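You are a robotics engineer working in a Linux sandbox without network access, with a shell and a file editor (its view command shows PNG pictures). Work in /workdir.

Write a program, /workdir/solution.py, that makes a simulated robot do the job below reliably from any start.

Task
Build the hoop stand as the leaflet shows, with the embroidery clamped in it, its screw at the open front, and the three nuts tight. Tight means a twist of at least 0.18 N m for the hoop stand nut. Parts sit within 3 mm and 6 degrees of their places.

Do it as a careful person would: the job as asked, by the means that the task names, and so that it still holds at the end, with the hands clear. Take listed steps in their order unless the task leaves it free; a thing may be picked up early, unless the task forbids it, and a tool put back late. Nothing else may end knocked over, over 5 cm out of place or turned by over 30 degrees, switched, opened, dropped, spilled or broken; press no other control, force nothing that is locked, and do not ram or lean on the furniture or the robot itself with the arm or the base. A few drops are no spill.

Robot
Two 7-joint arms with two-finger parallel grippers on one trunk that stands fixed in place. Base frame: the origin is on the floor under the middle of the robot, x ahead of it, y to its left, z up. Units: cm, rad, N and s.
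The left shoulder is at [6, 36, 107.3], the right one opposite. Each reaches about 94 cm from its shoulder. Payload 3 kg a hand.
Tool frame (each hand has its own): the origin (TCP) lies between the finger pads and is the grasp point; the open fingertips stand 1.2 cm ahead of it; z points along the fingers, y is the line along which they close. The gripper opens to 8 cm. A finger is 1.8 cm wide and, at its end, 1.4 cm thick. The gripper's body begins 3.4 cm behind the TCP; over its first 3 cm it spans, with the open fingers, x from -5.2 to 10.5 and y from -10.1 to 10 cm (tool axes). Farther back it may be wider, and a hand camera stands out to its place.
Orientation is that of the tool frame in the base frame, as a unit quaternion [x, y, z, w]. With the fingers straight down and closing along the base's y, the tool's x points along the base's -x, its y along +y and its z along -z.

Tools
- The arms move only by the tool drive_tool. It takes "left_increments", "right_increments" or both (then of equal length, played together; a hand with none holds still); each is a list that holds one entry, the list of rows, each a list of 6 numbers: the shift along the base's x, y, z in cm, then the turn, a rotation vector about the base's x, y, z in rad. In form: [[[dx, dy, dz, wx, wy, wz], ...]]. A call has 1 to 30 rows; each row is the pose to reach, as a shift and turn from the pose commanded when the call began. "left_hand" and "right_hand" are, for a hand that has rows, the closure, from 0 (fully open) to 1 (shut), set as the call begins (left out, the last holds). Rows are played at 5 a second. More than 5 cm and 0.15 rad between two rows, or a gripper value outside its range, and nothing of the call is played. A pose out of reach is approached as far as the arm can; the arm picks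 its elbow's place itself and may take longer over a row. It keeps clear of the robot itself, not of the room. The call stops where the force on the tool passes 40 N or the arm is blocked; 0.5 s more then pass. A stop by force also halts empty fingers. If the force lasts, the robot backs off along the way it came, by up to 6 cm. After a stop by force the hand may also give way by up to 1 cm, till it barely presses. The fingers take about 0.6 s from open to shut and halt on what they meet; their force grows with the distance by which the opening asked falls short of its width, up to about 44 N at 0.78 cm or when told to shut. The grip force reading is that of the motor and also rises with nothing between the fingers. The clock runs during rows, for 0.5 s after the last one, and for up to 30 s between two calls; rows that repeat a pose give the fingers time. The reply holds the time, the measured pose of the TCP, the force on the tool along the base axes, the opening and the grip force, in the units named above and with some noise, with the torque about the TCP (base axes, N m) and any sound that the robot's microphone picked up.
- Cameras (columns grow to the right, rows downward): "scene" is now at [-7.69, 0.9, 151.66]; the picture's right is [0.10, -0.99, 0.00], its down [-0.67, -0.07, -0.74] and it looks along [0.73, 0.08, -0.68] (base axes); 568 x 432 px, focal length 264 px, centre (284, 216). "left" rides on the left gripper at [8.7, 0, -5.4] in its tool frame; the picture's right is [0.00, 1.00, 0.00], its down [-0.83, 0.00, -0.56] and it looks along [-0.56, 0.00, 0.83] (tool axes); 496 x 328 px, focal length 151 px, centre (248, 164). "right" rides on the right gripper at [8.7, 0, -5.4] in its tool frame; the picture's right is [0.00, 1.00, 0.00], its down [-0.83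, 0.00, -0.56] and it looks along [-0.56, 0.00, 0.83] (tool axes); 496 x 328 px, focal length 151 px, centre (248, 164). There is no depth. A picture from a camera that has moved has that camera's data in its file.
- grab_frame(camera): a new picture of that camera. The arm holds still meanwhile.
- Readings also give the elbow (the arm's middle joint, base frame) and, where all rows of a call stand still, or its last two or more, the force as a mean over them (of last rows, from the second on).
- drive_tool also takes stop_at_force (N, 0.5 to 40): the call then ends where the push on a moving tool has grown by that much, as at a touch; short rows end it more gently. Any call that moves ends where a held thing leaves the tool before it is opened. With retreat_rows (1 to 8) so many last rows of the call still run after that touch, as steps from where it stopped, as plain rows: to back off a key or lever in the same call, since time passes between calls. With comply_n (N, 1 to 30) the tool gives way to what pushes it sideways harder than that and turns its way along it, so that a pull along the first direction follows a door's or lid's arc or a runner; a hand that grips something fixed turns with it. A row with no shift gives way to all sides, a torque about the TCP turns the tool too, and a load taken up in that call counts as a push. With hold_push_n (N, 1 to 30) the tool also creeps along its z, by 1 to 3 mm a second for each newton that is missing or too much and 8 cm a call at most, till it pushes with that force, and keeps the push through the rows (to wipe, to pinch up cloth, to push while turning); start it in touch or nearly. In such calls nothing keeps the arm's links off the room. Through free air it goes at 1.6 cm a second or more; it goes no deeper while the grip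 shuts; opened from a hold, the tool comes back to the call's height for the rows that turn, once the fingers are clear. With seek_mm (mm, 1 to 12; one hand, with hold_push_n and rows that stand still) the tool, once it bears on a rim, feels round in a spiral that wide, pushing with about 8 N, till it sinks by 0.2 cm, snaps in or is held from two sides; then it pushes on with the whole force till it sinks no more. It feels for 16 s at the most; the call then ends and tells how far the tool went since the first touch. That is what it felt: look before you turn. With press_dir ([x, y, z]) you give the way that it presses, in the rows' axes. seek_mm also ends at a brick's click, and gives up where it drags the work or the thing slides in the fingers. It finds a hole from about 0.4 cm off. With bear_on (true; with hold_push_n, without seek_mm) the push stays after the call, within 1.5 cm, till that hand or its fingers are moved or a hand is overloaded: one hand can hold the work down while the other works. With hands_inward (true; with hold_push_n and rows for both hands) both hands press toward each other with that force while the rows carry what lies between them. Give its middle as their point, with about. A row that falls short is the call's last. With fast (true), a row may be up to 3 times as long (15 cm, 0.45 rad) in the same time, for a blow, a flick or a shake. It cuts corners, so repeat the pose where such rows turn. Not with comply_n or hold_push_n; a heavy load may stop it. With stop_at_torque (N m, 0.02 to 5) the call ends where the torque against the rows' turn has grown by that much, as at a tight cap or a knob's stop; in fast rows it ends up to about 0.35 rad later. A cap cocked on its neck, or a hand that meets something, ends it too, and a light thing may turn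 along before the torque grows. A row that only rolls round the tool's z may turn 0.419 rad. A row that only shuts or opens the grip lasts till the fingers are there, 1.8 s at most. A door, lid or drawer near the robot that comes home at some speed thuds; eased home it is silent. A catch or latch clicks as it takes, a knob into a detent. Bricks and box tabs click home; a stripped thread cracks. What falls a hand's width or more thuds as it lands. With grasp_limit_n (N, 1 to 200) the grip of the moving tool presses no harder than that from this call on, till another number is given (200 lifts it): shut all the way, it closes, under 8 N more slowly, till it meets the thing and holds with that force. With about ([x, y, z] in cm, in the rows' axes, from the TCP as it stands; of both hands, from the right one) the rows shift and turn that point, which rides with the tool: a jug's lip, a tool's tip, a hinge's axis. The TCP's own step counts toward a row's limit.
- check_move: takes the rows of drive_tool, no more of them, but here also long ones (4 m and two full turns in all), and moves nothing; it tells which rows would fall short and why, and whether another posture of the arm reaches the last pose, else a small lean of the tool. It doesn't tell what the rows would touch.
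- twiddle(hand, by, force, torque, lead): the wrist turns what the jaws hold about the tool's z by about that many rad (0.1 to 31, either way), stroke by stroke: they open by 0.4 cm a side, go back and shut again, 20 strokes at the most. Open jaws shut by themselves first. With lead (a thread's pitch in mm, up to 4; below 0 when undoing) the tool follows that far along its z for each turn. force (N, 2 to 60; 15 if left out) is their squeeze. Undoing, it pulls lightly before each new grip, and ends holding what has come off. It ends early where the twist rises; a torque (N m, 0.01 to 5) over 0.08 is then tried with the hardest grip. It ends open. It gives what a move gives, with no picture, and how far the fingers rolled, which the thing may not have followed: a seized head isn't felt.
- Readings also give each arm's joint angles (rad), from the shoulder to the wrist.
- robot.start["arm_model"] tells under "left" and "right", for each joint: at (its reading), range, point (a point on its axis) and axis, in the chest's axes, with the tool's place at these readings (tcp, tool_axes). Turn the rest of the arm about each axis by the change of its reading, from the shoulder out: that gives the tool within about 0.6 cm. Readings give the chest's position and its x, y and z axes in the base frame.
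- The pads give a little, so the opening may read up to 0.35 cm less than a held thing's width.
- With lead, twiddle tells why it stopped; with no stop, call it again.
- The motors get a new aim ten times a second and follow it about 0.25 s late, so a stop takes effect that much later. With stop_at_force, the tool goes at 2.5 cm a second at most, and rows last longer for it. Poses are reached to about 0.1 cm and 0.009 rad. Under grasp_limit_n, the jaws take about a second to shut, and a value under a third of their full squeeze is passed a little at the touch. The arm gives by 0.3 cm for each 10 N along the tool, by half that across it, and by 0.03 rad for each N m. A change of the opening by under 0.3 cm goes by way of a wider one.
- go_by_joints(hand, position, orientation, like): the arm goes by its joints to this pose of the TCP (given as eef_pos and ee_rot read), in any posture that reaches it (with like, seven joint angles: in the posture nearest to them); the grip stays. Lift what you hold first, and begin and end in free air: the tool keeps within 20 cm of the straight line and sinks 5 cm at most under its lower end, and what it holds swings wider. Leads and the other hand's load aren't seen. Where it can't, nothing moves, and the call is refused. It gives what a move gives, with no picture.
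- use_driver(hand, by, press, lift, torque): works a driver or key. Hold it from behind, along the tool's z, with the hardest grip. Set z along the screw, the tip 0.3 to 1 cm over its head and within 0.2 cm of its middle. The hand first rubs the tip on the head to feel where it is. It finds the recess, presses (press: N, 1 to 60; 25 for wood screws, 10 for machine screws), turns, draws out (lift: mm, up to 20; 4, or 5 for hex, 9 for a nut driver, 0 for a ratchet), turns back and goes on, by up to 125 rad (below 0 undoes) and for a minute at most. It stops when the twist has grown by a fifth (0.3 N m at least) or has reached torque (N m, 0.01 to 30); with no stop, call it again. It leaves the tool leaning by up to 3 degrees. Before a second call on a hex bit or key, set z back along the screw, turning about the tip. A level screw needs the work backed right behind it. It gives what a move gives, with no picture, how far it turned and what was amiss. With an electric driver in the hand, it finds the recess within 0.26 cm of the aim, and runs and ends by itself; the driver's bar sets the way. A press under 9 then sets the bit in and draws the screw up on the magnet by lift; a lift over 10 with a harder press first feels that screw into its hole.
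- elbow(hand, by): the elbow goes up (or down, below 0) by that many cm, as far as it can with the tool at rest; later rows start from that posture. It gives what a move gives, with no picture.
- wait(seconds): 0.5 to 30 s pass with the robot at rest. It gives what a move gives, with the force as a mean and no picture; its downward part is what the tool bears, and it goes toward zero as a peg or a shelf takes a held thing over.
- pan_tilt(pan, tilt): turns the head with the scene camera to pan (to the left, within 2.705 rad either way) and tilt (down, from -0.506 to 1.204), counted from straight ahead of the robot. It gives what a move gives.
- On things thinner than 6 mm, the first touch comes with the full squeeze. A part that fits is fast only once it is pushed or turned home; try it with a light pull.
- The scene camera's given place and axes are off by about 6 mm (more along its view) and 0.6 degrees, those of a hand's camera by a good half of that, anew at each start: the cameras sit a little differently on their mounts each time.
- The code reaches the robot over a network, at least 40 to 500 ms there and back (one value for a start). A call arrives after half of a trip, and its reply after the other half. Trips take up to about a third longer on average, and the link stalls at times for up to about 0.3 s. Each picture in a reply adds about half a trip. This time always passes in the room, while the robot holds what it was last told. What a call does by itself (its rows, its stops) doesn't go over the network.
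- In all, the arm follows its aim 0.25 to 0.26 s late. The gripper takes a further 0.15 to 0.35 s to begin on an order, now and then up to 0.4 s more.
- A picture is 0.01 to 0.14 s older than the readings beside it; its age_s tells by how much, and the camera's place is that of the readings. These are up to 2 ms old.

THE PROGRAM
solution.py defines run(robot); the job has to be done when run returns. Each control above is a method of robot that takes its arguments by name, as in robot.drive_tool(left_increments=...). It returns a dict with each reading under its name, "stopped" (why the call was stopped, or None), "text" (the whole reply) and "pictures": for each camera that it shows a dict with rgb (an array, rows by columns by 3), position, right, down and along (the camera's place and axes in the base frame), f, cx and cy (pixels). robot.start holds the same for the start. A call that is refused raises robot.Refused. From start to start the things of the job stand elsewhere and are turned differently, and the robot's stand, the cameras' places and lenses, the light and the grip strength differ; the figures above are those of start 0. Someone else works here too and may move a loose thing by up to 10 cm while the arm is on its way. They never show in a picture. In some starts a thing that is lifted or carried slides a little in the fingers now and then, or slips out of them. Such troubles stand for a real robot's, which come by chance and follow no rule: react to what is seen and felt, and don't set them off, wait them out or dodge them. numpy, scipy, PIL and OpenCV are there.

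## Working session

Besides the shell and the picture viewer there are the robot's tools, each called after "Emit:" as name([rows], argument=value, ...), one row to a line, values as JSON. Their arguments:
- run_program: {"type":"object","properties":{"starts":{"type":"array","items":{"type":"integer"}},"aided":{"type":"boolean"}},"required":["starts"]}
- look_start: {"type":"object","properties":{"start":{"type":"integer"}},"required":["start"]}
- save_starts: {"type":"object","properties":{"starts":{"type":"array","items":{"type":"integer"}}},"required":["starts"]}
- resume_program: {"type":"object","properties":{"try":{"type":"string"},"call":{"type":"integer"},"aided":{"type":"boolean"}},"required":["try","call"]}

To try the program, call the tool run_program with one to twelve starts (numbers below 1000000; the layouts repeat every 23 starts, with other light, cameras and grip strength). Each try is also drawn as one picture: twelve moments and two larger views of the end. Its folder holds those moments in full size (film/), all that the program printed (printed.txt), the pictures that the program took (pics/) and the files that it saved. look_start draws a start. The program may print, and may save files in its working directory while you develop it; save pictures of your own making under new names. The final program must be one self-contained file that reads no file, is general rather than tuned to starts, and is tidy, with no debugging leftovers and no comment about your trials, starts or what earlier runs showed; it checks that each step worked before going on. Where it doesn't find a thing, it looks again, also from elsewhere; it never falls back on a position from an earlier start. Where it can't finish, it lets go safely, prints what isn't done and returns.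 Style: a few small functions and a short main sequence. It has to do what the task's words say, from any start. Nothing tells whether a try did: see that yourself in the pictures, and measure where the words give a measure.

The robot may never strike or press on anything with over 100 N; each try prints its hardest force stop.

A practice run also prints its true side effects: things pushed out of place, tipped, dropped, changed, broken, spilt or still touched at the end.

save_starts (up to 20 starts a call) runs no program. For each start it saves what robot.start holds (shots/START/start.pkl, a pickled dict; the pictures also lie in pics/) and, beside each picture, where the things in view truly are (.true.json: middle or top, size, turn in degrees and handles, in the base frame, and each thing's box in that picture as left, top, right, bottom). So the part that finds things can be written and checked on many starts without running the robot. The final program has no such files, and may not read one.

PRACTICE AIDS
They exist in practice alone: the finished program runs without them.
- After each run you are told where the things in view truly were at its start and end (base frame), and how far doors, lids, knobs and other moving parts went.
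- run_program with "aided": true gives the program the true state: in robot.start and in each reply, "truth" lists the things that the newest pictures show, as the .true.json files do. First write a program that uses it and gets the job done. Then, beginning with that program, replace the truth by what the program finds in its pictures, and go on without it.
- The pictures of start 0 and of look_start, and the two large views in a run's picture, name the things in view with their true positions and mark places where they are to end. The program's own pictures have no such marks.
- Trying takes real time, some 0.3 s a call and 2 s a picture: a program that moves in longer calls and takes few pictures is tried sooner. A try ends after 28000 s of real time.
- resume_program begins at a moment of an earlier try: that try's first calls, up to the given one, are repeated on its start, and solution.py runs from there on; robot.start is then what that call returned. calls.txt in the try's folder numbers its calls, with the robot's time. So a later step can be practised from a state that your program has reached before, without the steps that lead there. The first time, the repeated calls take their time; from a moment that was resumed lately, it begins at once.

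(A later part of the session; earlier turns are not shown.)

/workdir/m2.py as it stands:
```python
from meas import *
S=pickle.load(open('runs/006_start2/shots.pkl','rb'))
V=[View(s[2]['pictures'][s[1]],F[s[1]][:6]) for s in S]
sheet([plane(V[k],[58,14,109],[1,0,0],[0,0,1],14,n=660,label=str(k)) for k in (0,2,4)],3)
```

View /workdir/pics/a.png

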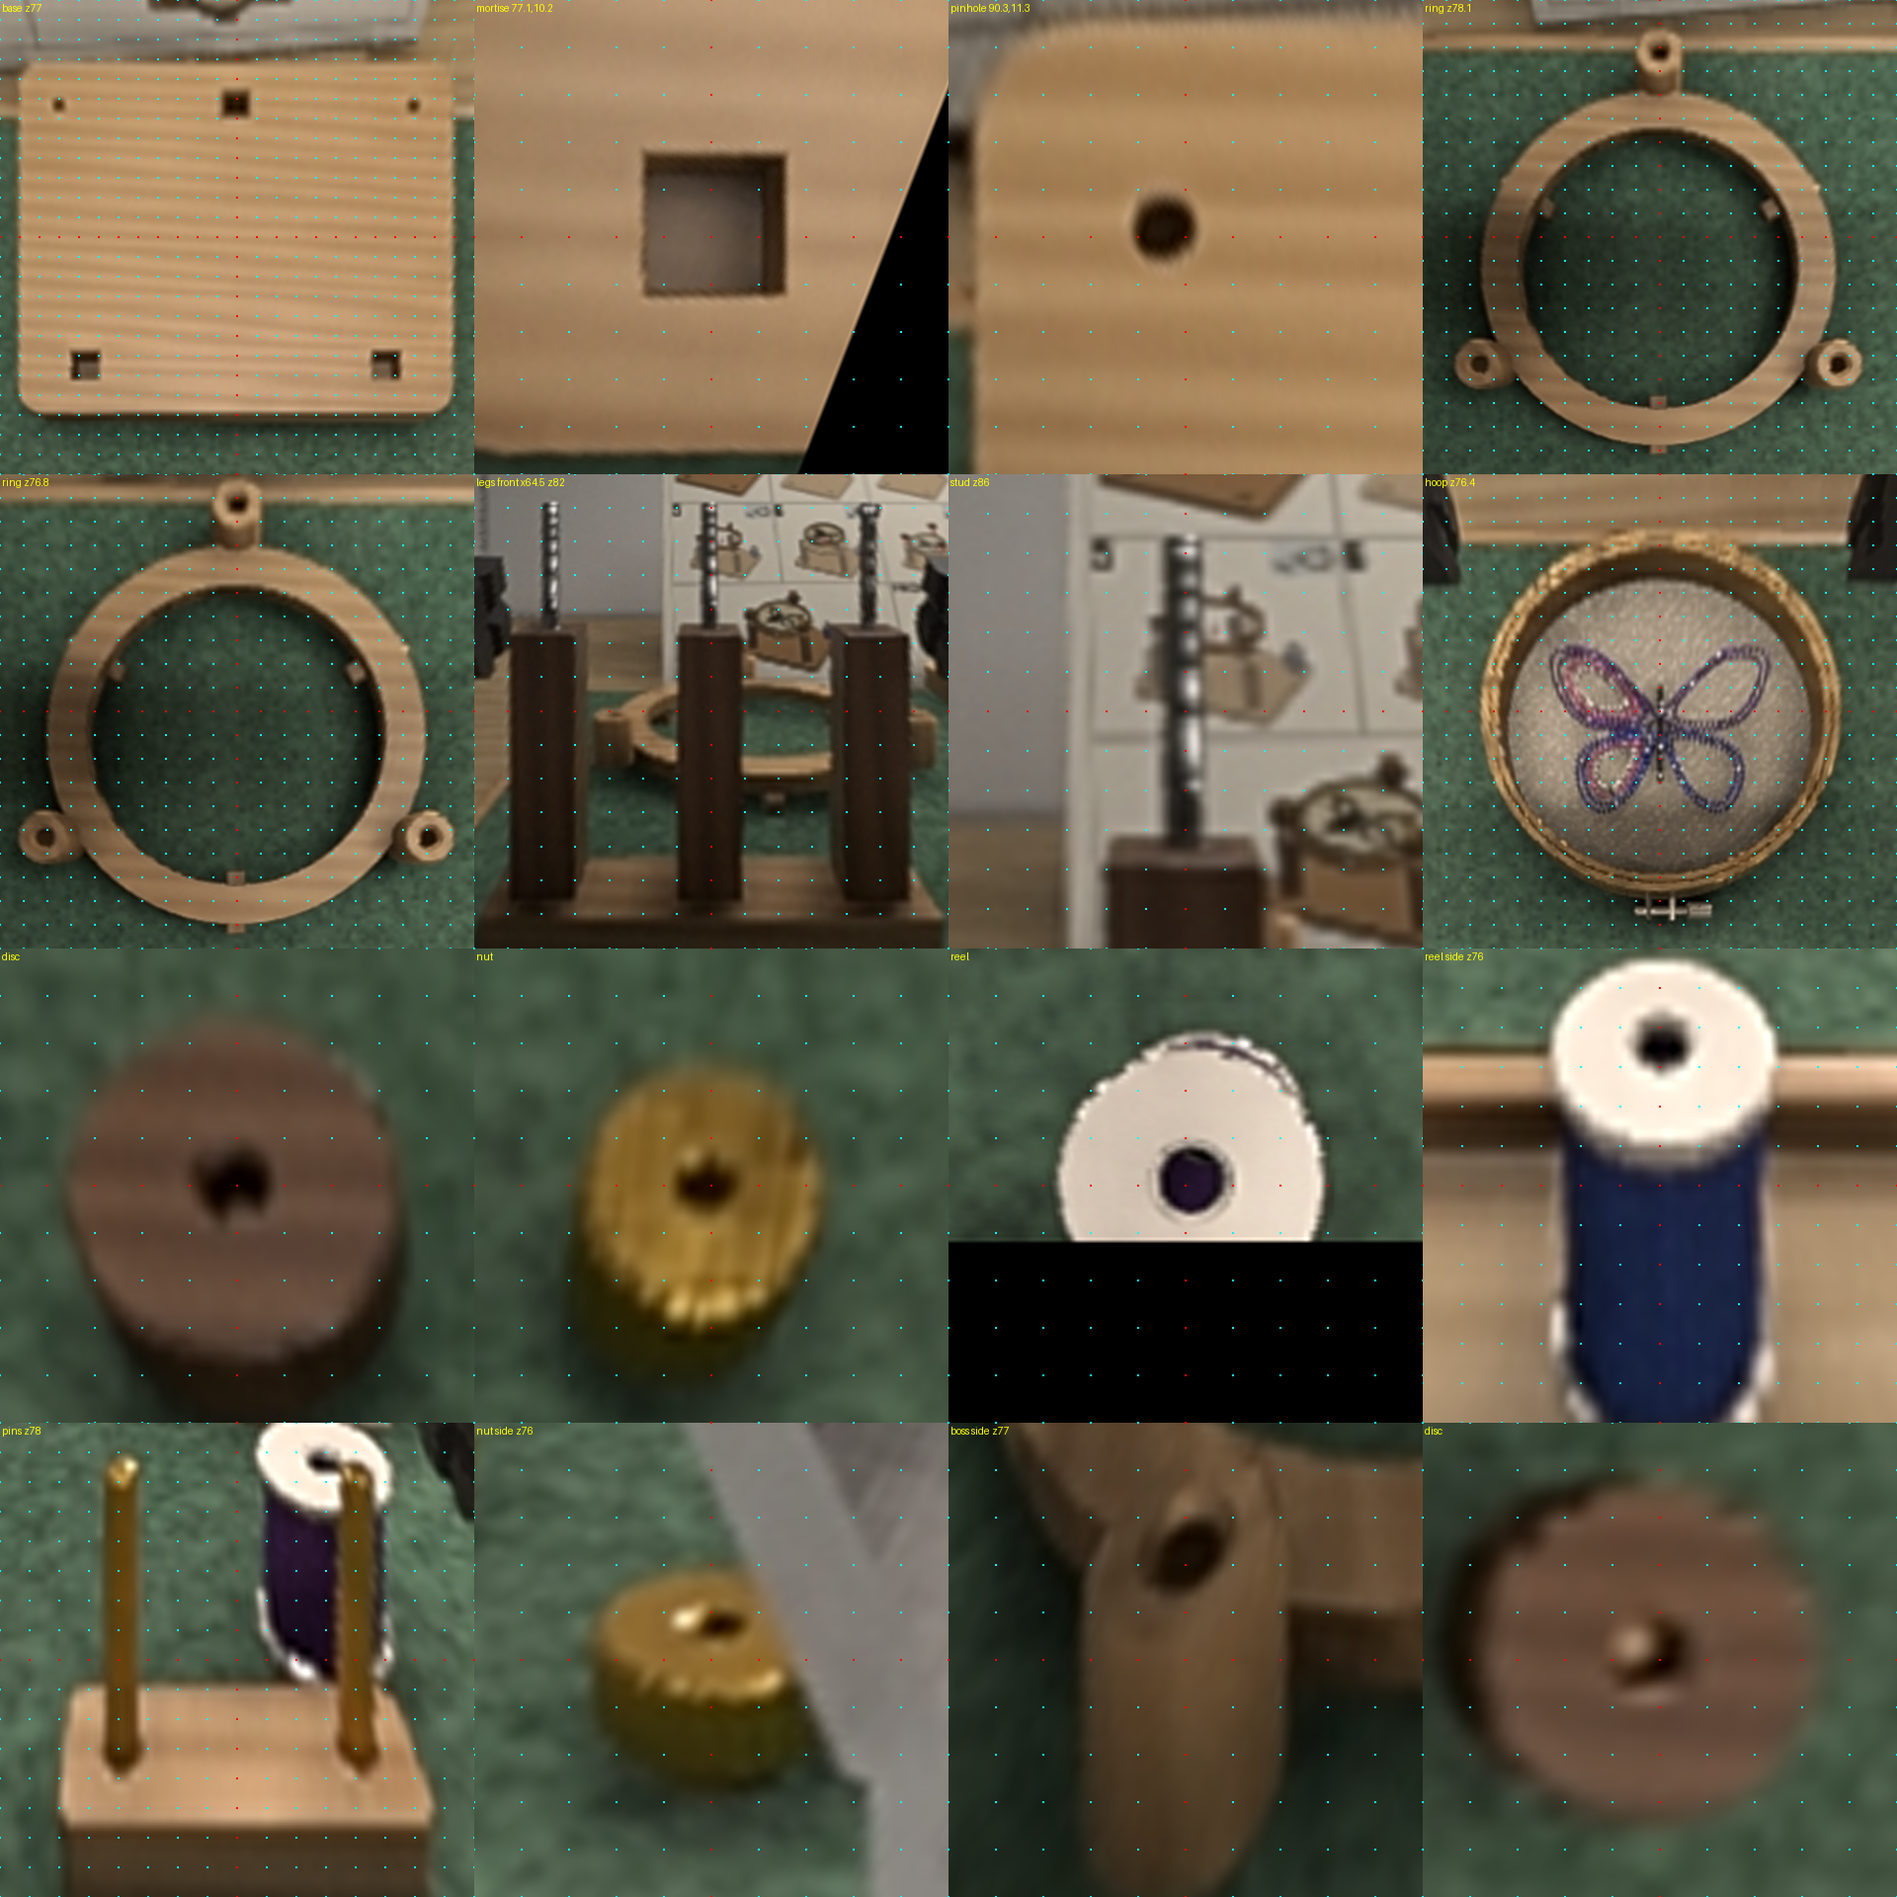

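```bash
mkdir -p /workdir/src /workdir/old && cd /workdir && mv ex*.py m2.py old/ && cat > src/a_model.py <<'EOF'
"""Builds the hoop stand in the leaflet's order: pins, reels, legs, seat ring, hoop, discs, nuts.

Lengths are in cm and angles in rad. A pose is a 4 x 4 matrix in the robot's base frame.
"""
import itertools
from dataclasses import dataclass

import cv2
import numpy as np
from numpy.linalg import inv, norm
from scipy.optimize import least_squares
from scipy.spatial.transform import Rotation

TABLE, FELT = 74.0, 75.0


class Setback(Exception):
    """A step went wrong in a way that a new look and another try may mend."""


# ---------------------------------------------------------------- geometry

def pose(x=0.0, y=0.0, z=0.0, yaw=0.0, pitch=0.0, roll=0.0):
    """One pose, or an array of poses where the arguments are arrays."""
    values = np.stack(np.broadcast_arrays(x, y, z, yaw, pitch, roll), -1).astype(float)
    flat = values.reshape(-1, 6)
    poses = np.tile(np.eye(4), (len(flat), 1, 1))
    poses[:, :3, :3] = Rotation.from_euler("ZYX", flat[:, 3:]).as_matrix()
    poses[:, :3, 3] = flat[:, :3]
    return poses.reshape(values.shape[:-1] + (4, 4))


def moved(poses, points):
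    return points @ np.swapaxes(poses[..., :3, :3], -1, -2) + poses[..., None, :3, 3]


def raised(poses, height):
    return pose(z=height) @ poses


def distance(a, b):
    return norm(a[..., :3, 3] - b[..., :3, 3], axis=-1)


def heading(vectors):
    return np.arctan2(vectors[..., 1], vectors[..., 0])


def wrapped(angle, period=2 * np.pi):
    return (angle + period / 2) % period - period / 2


@dataclass(frozen=True)
class Prism:
    """An upright prism: a rectangle (half sizes) grown by a radius, perhaps with a round bore."""
    radius: float
    bottom: float
    top: float
    at: tuple = (0.0, 0.0)
    half: tuple = (0.0, 0.0)
    bore: float = 0.0

    def gap(self, points):
        """About the distance of the points from the prism; negative inside it."""
        x, y = (np.abs(points[..., k] - self.at[k]) - self.half[k] for k in (0, 1))
        out = np.hypot(np.maximum(x, 0), np.maximum(y, 0)) + np.minimum(np.maximum(x, y), 0)
        side = np.maximum(out - self.radius, self.bore - out) if self.bore else out - self.radius
        return np.maximum(side, np.maximum(self.bottom - points[..., 2], points[..., 2] - self.top))


def round_about(radius, centre=(0.0, 0.0), first=0.0):
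    angles = first + np.radians([0, 120, 240])
    return [(centre[0] + radius * np.cos(a), centre[1] + radius * np.sin(a)) for a in angles]
EOF
cat > src/b_arm.py <<'EOF'


# ---------------------------------------------------------------- arms

DOWN = np.diag([-1.0, 1.0, -1.0, 1.0])


def tool(x, y, z, yaw=0.0, tilt=0.0):
    """A pose of the tool with the fingers down, leaning away from the camera by tilt."""
    return pose(x, y, z, yaw, -np.asarray(tilt)) @ DOWN


class Arm:
    def __init__(self, robot, name):
        self.robot, self.name = robot, name
        self.side = 1 if name == "left" else -1
        self.shoulder = np.array([6.0, 36.0 * self.side, 107.3])
        self.read(robot.wait(seconds=0.5))

    def read(self, reply):
        self.pose = pose(*reply[self.name + "_eef_pos"])
        self.pose[:3, :3] = Rotation.from_quat(reply[self.name + "_ee_rot"]).as_matrix()
        self.width = reply[self.name + "_width"]
        self.force = np.array(reply[self.name + "_ft_force"])
        self.twist = reply[self.name + "_wrist_torque"][2]
        self.elbow = np.array(reply[self.name + "_elbow"])
        return reply["stopped"]

    def coordinates(self, poses):
        """Position, yaw, pitch and roll, with the yaw counted as the wrist can turn to it."""
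        turns = (poses @ DOWN)[..., :3, :3]
        angles = Rotation.from_matrix(turns.reshape(-1, 3, 3)).as_euler("ZYX").reshape(turns.shape[:-1])
        middle = heading(poses[..., :3, 3] - self.shoulder) - self.side * np.pi / 4
        angles[..., 0] = middle + wrapped(angles[..., 0] - middle)
        return np.concatenate([poses[..., :3, 3], angles], -1)

    def between(self, corners, step, turn=0.14):
        """The poses along a path, at most a step and a turn apart, without its first corner."""
        poses = []
        for a, b in itertools.pairwise(self.coordinates(np.array(corners))):
            count = int(max(norm((b - a)[:3]) / step, norm((b - a)[3:]) / turn)) + 1
            poses.extend(pose(*np.linspace(a, b, count + 1)[1:].T))
        return poses

    def rows(self, poses):
        poses = np.array(poses)
        turns = Rotation.from_matrix(poses[:, :3, :3] @ self.pose[:3, :3].T).as_rotvec()
        return {self.name + "_increments": [np.c_[poses[:, :3, 3] - self.pose[:3, 3], turns].tolist()]}

    def drive(self, poses, opening=None, **options):
        if opening is not None:
            options[self.name + "_hand"] = float(np.clip(1 - opening / 8, 0, 1))
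        return self.read(self.robot.drive_tool(**self.rows(poses), **options))

    def move(self, *corners, step=3.0, **options):
        """Goes along the corners and comes to rest. Tells why it was stopped, if it was."""
        poses = self.between([self.pose] + [c for c in corners for _ in range(2)], step)
        for part in np.array_split(np.array(poses), len(poses) // 22 + 1):
            stopped = self.drive([*part, part[-1]], **options)
            if stopped:
                self.drive([self.pose] * 2)
                return stopped
        return None
EOF
cat > dev_rec.py <<'EOF'


import pickle as _pickle
class Recorder:
    def __init__(s, robot):
        s._r = robot; s.start = robot.start; s.Refused = robot.Refused; s.n = 0; s.tag = ''; s.last = robot.start; s.truth = robot.start.get('truth', [])
        s.f = open('rec.pkl', 'wb'); s.k = 0
    def __getattr__(s, name):
        fn = getattr(s._r, name)
        def call(**kw):
            s.n += 1
            r = fn(**kw)
            if 'truth' in r: s.truth = r['truth']
            if 'left_width' in r: s.last = r
            if name == 'grab_frame':
                c = kw['camera']
                _pickle.dump(dict(k=s.k, n=s.n, tag=s.tag, cam=c, pic=r['pictures'][c], truth=r.get('truth'), last={k: v for k, v in s.last.items() if k.startswith(c) or k == 't'}), s.f); s.f.flush(); s.k += 1
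            return r
        return call
EOF
cat > ex11.py <<'EOF'
def run(robot):
    robot=Recorder(robot)
    d=sorted(t['centre'][:2] for t in robot.start['truth'] if 'disc' in t['name'])
    pins=[t['centre'][:2] for t in robot.start['truth'] if 'pin' in t['name']]
    bx=pins[0][0]+10.5; m=np.mean([p[1] for p in pins])+21.2
    A=[Arm(robot,n) for n in ('left','right')]
    for a in A:
        a.move(tool(56,a.side*34,104),opening=8,step=4); robot.tag='park'; robot.grab_frame(camera=a.name)
    for a in A:
        s=a.side
        for i,(x,y,z,yaw,t) in enumerate([(-12,33,94,0,-.2),(-6,22,94,1.2,.1),(-8,8,93,-.3,0),(-6,20,94,-1.7,0),(0,8,93,-3.1,-.5),(-1,30,93,-2.9,-.4),(-10,24,94,-2.6,-.2)]):
            r=a.move(tool(bx+x,m+s*y,z,s*yaw,t),step=4); robot.tag='s%d'%i; robot.grab_frame(camera=a.name)
            print(a.name,i,r,np.round(a.pose[:3,3]-[bx+x,m+s*y,z],2),a.elbow,robot.last[a.name+'_joint angles'])
        a.move(tool(56,a.side*34,104),step=4)
EOF
cat src/a_model.py src/b_arm.py dev_rec.py ex11.py > solution.py; df -h /workdir | tail -1; du -sh runs
```

```text
/dev/vda        252G  1.6G   80G   2% /
132M	runs
```

Emit:
run_program(starts=[100], aided=true)

```text
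start 100: the program crashed; ended at 2 s after 3 calls; force stops 0; side effects: none; picture: runs/017_start100/film.png
truly, at the start (base frame, cm): hoop stand base middle [83.9, -2.6, 76.0], turned -93.0 degrees; walnut leg middle [70.5, 31.0, 81.6], turned -90.0 degrees; walnut leg middle [70.5, 26.0, 81.6], turned -90.0 degrees; walnut leg middle [70.5, 21.0, 81.6], turned -90.0 degrees; hoop seat ring middle [86.9, 26.8, 76.5], turned -84.0 degrees; beaded embroidery hoop middle [87.2, -27.5, 75.7], turned -90.0 degrees; walnut clamp disc middle [70.5, 14.3, 76.0], turned -90.0 degrees; walnut clamp disc middle [70.5, 7.7, 76.0], turned -90.0 degrees; walnut clamp disc middle [70.5, 1.1, 76.0], turned -90.0 degrees; brass spool pin middle [70.5, -21.7, 78.1], turned -90.0 degrees; purple nylon reel middle [81.1, -39.9, 76.9], turned 83.0 degrees; brass spool pin middle [70.5, -25.7, 78.1], turned -90.0 degrees; blue nylon reel middle [75.3, -43.6, 75.3], turned 170.0 degrees; hoop stand nut middle [70.5, -5.3, 75.7], turned -90.0 degrees; hoop stand nut middle [70.5, -10.9, 75.7], turned -90.0 degrees; hoop stand nut middle [70.5, -16.5, 75.7], turned -90.0 degrees
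truly, at the end (base frame, cm): hoop stand base middle [83.9, -2.6, 76.0], turned -93.0 degrees; walnut leg middle [70.5, 31.0, 81.6], turned -90.0 degrees; walnut leg middle [70.5, 26.0, 81.6], turned -90.0 degrees; walnut leg middle [70.5, 21.0, 81.6], turned -90.0 degrees; hoop seat ring middle [86.9, 26.8, 76.5], turned -84.0 degrees; beaded embroidery hoop middle [87.2, -27.5, 75.7], turned -90.0 degrees; walnut clamp disc middle [70.5, 14.3, 76.0], turned -90.0 degrees; walnut clamp disc middle [70.5, 7.7, 76.0], turned -90.0 degrees; walnut clamp disc middle [70.5, 1.1, 76.0], turned -90.0 degrees; brass spool pin middle [70.5, -21.7, 78.1], turned -90.0 degrees; purple nylon reel middle [81.1, -39.9, 76.9], turned 83.0 degrees; brass spool pin middle [70.5, -25.7, 78.1], turned -90.0 degrees; blue nylon reel middle [75.3, -43.6, 75.3], turned 170.0 degrees; hoop stand nut middle [70.5, -5.3, 75.7], turned -90.0 degrees; hoop stand nut middle [70.5, -10.9, 75.7], turned -90.0 degrees; hoop stand nut middle [70.5, -16.5, 75.7], turned -90.0 degrees
Traceback (most recent call last):
  File "solution.py", line 163, in run
    a.move(tool(56,a.side*34,104),opening=8,step=4); robot.tag='park'; robot.grab_frame(camera=a.name)
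    ~~~~~~^^^^^^^^^^^^^^^^^^^^^^^^^^^^^^^^^^^^^^^^^
  File "solution.py", line 132, in move
    stopped = self.drive([*part, part[-1]], **options)
  File "solution.py", line 126, in drive
    return self.read(self.robot.drive_tool(**self.rows(poses), **options))
                     ~~~~~~~~~~~~~~~~~~~~~^^^^^^^^^^^^^^^^^^^^^^^^^^^^^^^
  File "solution.py", line 148, in call
    r = fn(**kw)
Refused: row 1 steps farther than a row can; nothing moved
```

```bash
cd /workdir && sed -i 's/poses.extend(pose(\*np.linspace(a, b, count + 1)\[1:\].T))/poses.extend(pose(*np.linspace(a, b, count + 1)[1:].T) @ DOWN)/' src/b_arm.py && cat src/a_model.py src/b_arm.py dev_rec.py ex11.py > solution.py
```

```text
(no output)
```

Emit:
run_program(starts=[100], aided=true)

```text
start 100: the program ran to its end; ended at 52 s after 36 calls; force stops 0; side effects: none; picture: runs/018_start100/film.png
truly, at the start (base frame, cm): hoop stand base middle [83.9, -2.6, 76.0], turned -93.0 degrees; walnut leg middle [70.5, 31.0, 81.6], turned -90.0 degrees; walnut leg middle [70.5, 26.0, 81.6], turned -90.0 degrees; walnut leg middle [70.5, 21.0, 81.6], turned -90.0 degrees; hoop seat ring middle [86.9, 26.8, 76.5], turned -84.0 degrees; beaded embroidery hoop middle [87.2, -27.5, 75.7], turned -90.0 degrees; walnut clamp disc middle [70.5, 14.3, 76.0], turned -90.0 degrees; walnut clamp disc middle [70.5, 7.7, 76.0], turned -90.0 degrees; walnut clamp disc middle [70.5, 1.1, 76.0], turned -90.0 degrees; brass spool pin middle [70.5, -21.7, 78.1], turned -90.0 degrees; purple nylon reel middle [81.1, -39.9, 76.9], turned 83.0 degrees; brass spool pin middle [70.5, -25.7, 78.1], turned -90.0 degrees; blue nylon reel middle [75.3, -43.6, 75.3], turned 170.0 degrees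; hoop stand nut middle [70.5, -5.3, 75.7], turned -90.0 degrees; hoop stand nut middle [70.5, -10.9, 75.7], turned -90.0 degrees; hoop stand nut middle [70.5, -16.5, 75.7], turned -90.0 degrees
truly, at the end (base frame, cm): hoop stand base middle [83.9, -2.6, 76.0], turned -93.0 degrees; walnut leg middle [70.5, 31.0, 81.6], turned -90.0 degrees; walnut leg middle [70.5, 26.0, 81.6], turned -90.0 degrees; walnut leg middle [70.5, 21.0, 81.6], turned -90.0 degrees; hoop seat ring middle [86.9, 26.8, 76.5], turned -84.0 degrees; beaded embroidery hoop middle [87.2, -27.5, 75.7], turned -90.0 degrees; walnut clamp disc middle [70.5, 14.3, 76.0], turned -90.0 degrees; walnut clamp disc middle [70.5, 7.7, 76.0], turned -90.0 degrees; walnut clamp disc middle [70.5, 1.1, 76.0], turned -90.0 degrees; brass spool pin middle [70.5, -21.7, 78.1], turned -90.0 degrees; purple nylon reel middle [81.1, -39.9, 76.9], turned 83.0 degrees; brass spool pin middle [70.5, -25.7, 78.1], turned -90.0 degrees; blue nylon reel middle [75.3, -43.6, 75.3], turned 170.0 degrees; hoop stand nut middle [70.5, -5.3, 75.7], turned -90.0 degrees; hoop stand nut middle [70.5, -10.9, 75.7], turned -90.0 degrees; hoop stand nut middle [70.5, -16.5, 75.7], turned -90.0 degrees
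left 0 None [-0.14  0.05  0.09] [ 28.26  34.33 131.55] [0.072, 0.497, 0.012, 1.676, 0.012, 1.171, 0.077]
left 1 None [ 0.18 -0.05 -0.2 ] [ 29.93  27.47 127.73] [0.412, 0.639, -0.195, 1.508, 0.01, 0.995, 1.447]
left 2 None [-0.04  0.22  0.05] [ 31.33  26.5  125.2 ] [0.323, 0.733, 0.14, 1.353, -0.106, 1.063, 0.182]
left 3 None [ 0.03 -0.21  0.03] [ 31.9   33.63 126.97] [-0.01, 0.681, 0.358, 1.457, -0.258, 1.054, -1.297]
left 4 None [-0.1   0.   -0.07] [ 34.11  29.46 122.92] [0.117, 0.838, 0.389, 1.367, -0.82, 0.642, -2.194]
left 5 None [-0.09  0.06  0.  ] [ 31.37  38.62 127.91] [-0.223, 0.649, 0.398, 1.669, -0.688, 0.567, -2.314]
left 6 None [ 0.02 -0.04  0.06] [ 27.45  35.75 131.74] [-0.173, 0.483, 0.457, 1.838, -0.496, 0.78, -2.035]
right 0 None [-0.09  0.13 -0.09] [ 28.5  -35.89 131.13] [0.019, 0.494, -0.012, 1.686, 0.007, 1.164, 0.003]
right 1 None [ 0.25 -0.21 -0.08] [ 29.37 -29.5  128.22] [0.354, 0.604, -0.209, 1.566, 0.021, 0.967, 1.374]
right 2 None [0.02 0.14 0.16] [ 30.84 -28.33 127.14] [0.264, 0.67, 0.131, 1.457, -0.091, 1.023, 0.115]
right 3 None [ 0.07 -0.11  0.02] [ 31.08 -35.42 128.34] [-0.084, 0.639, 0.344, 1.525, -0.232, 1.023, -1.386]
right 4 None [-0.1   0.09 -0.03] [ 33.59 -32.21 124.54] [0.031, 0.777, 0.387, 1.478, -0.813, 0.569, -2.229]
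right 5 None [ 0.01  0.02 -0.05] [ 30.6  -40.58 128.33] [-0.304, 0.641, 0.405, 1.693, -0.661, 0.538, -2.398]
right 6 None [ 0.15 -0.08  0.09] [ 26.57 -37.64 132.29] [-0.253, 0.454, 0.454, 1.883, -0.485, 0.747, -2.114]
```

```bash
cd /workdir && sed -i '/print(a.name/d' ex11.py && cat src/a_model.py src/b_arm.py dev_rec.py ex11.py > solution.py; cat > rec.py <<'EOF'
import pickle,sys,glob
import numpy as np
from PIL import Image, ImageDraw
def folder(n): return glob.glob('/workdir/runs/%03d_*'%int(n))[0]
def load(n):
    out=[]
    with open(folder(n)+'/rec.pkl','rb') as f:
        while True:
            try: out.append(pickle.load(f))
            except EOFError: return out
def sheet(ims,nc=4,name='/workdir/pics/a.png',labels=None):
    ims=[Image.fromarray(i) if isinstance(i,np.ndarray) else i for i in ims]
    w,h=max(i.size[0] for i in ims),max(i.size[1] for i in ims); nc=min(nc,len(ims))
    M=Image.new('RGB',(w*nc,h*((len(ims)+nc-1)//nc))); d=ImageDraw.Draw(M)
    for i,im in enumerate(ims):
        M.paste(im,(w*(i%nc),h*(i//nc)))
        if labels: d.text((w*(i%nc)+2,h*(i//nc)+2),str(labels[i]),fill='yellow')
    M.save(name)
if __name__=='__main__':
    S=load(sys.argv[1]); ks=eval('np.r_[%s]'%sys.argv[2]); z=float(sys.argv[3]) if len(sys.argv)>3 else 1; nc=int(sys.argv[4]) if len(sys.argv)>4 else 3
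    sheet([Image.fromarray(S[k]['pic']['rgb']).rotate(180).resize((int(496*z),int(328*z)),Image.LANCZOS) for k in ks],nc,labels=[f"{k} n{S[k]['n']} {S[k]['cam']} {S[k]['tag']}" for k in ks])
EOF
python3 rec.py 18 0:16 .8 4
```

```text
(no output)
```

View /workdir/pics/a.png

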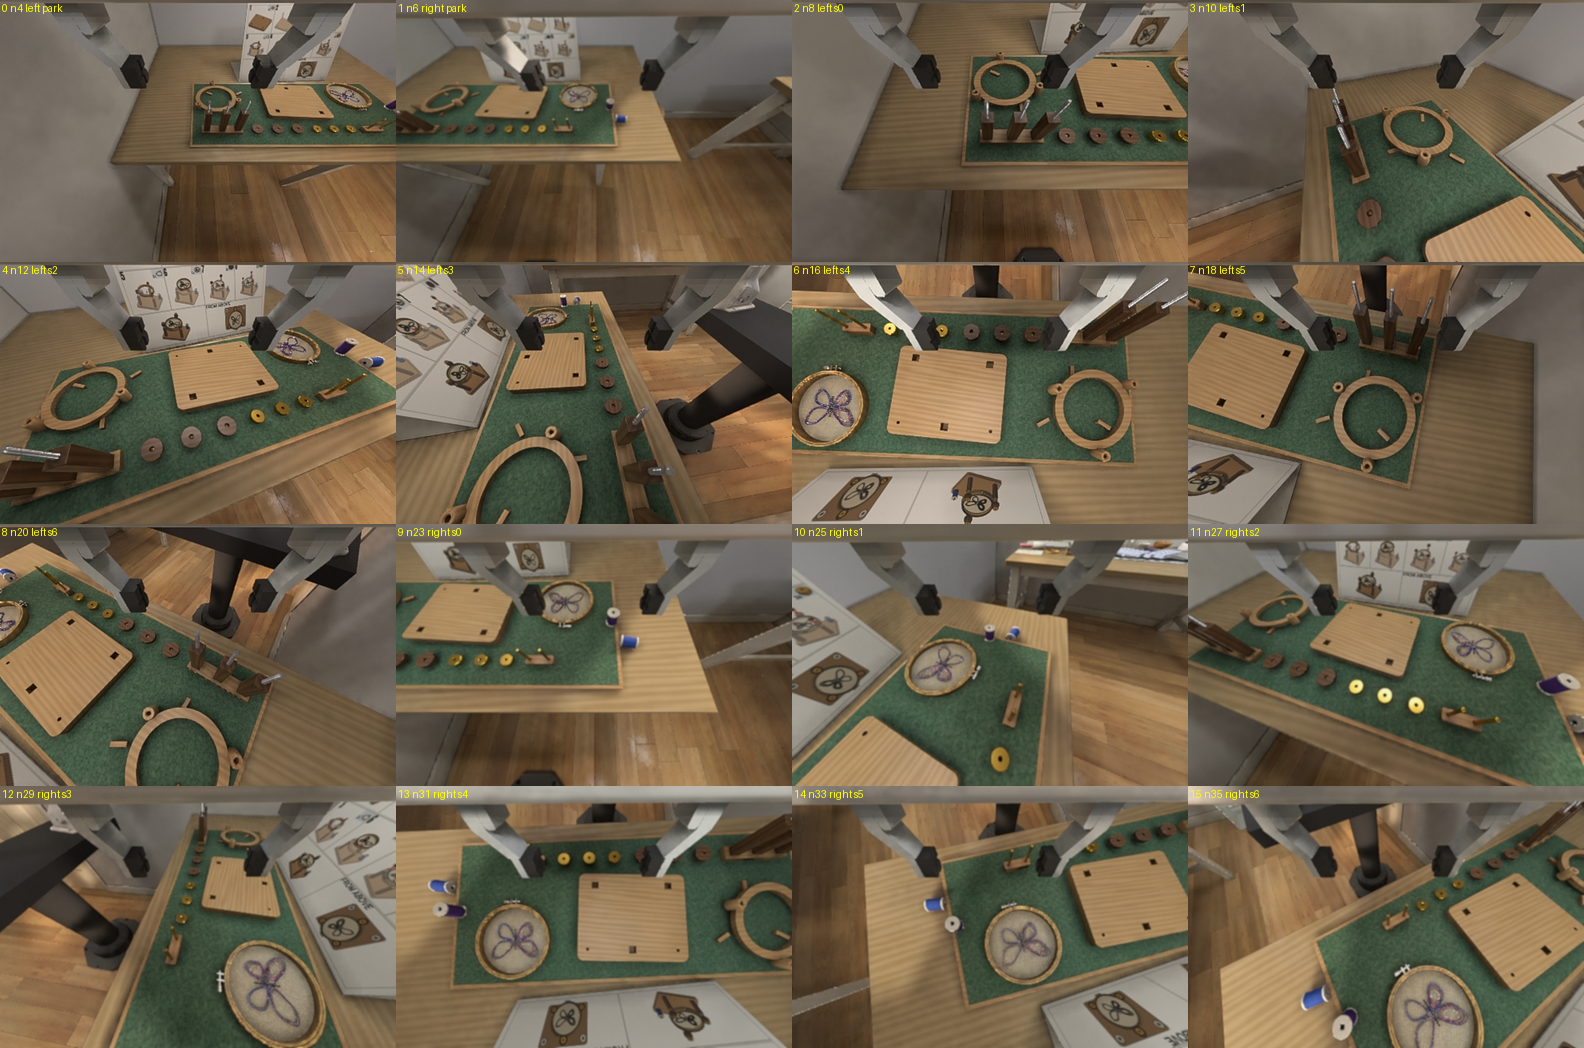

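```bash
cd /workdir && python3 - <<'EOF'
s=open('ex11.py').read()
s=s.replace("        a.move(tool(56,a.side*34,104),step=4)\n","""        T={t['name']:t['centre'] for t in robot.start['truth']}
        for name,z,yaw,t in ([('walnut leg',93,0,.3),('hoop seat ring',91,-.5,0),('walnut clamp disc',84,-.3,.3)] if s>0 else [('brass spool pin',87,.2,.4),('hoop stand nut',84,.3,.2),('purple nylon reel',85,0,.3),('blue nylon reel',85,0,0),('beaded embroidery hoop',85,.2,.15)]):
            if name not in T: continue
            x,y,_=T[name]
            if 'disc' in name: y=m+3.6
            if 'ring' in name or 'beaded' in name: x-=4; y-=5*s
            p=tool(x-5*t,y,z,yaw,t); up=raised(p,94-z)
            a.move(up,p,step=4,opening=5); robot.tag=name; robot.grab_frame(camera=a.name); a.move(up)
        a.move(tool(56,a.side*34,104),step=4)
""")
open('ex11.py','w').write(s)
EOF
cat src/a_model.py src/b_arm.py dev_rec.py ex11.py > solution.py
```

```text
(no output)
```

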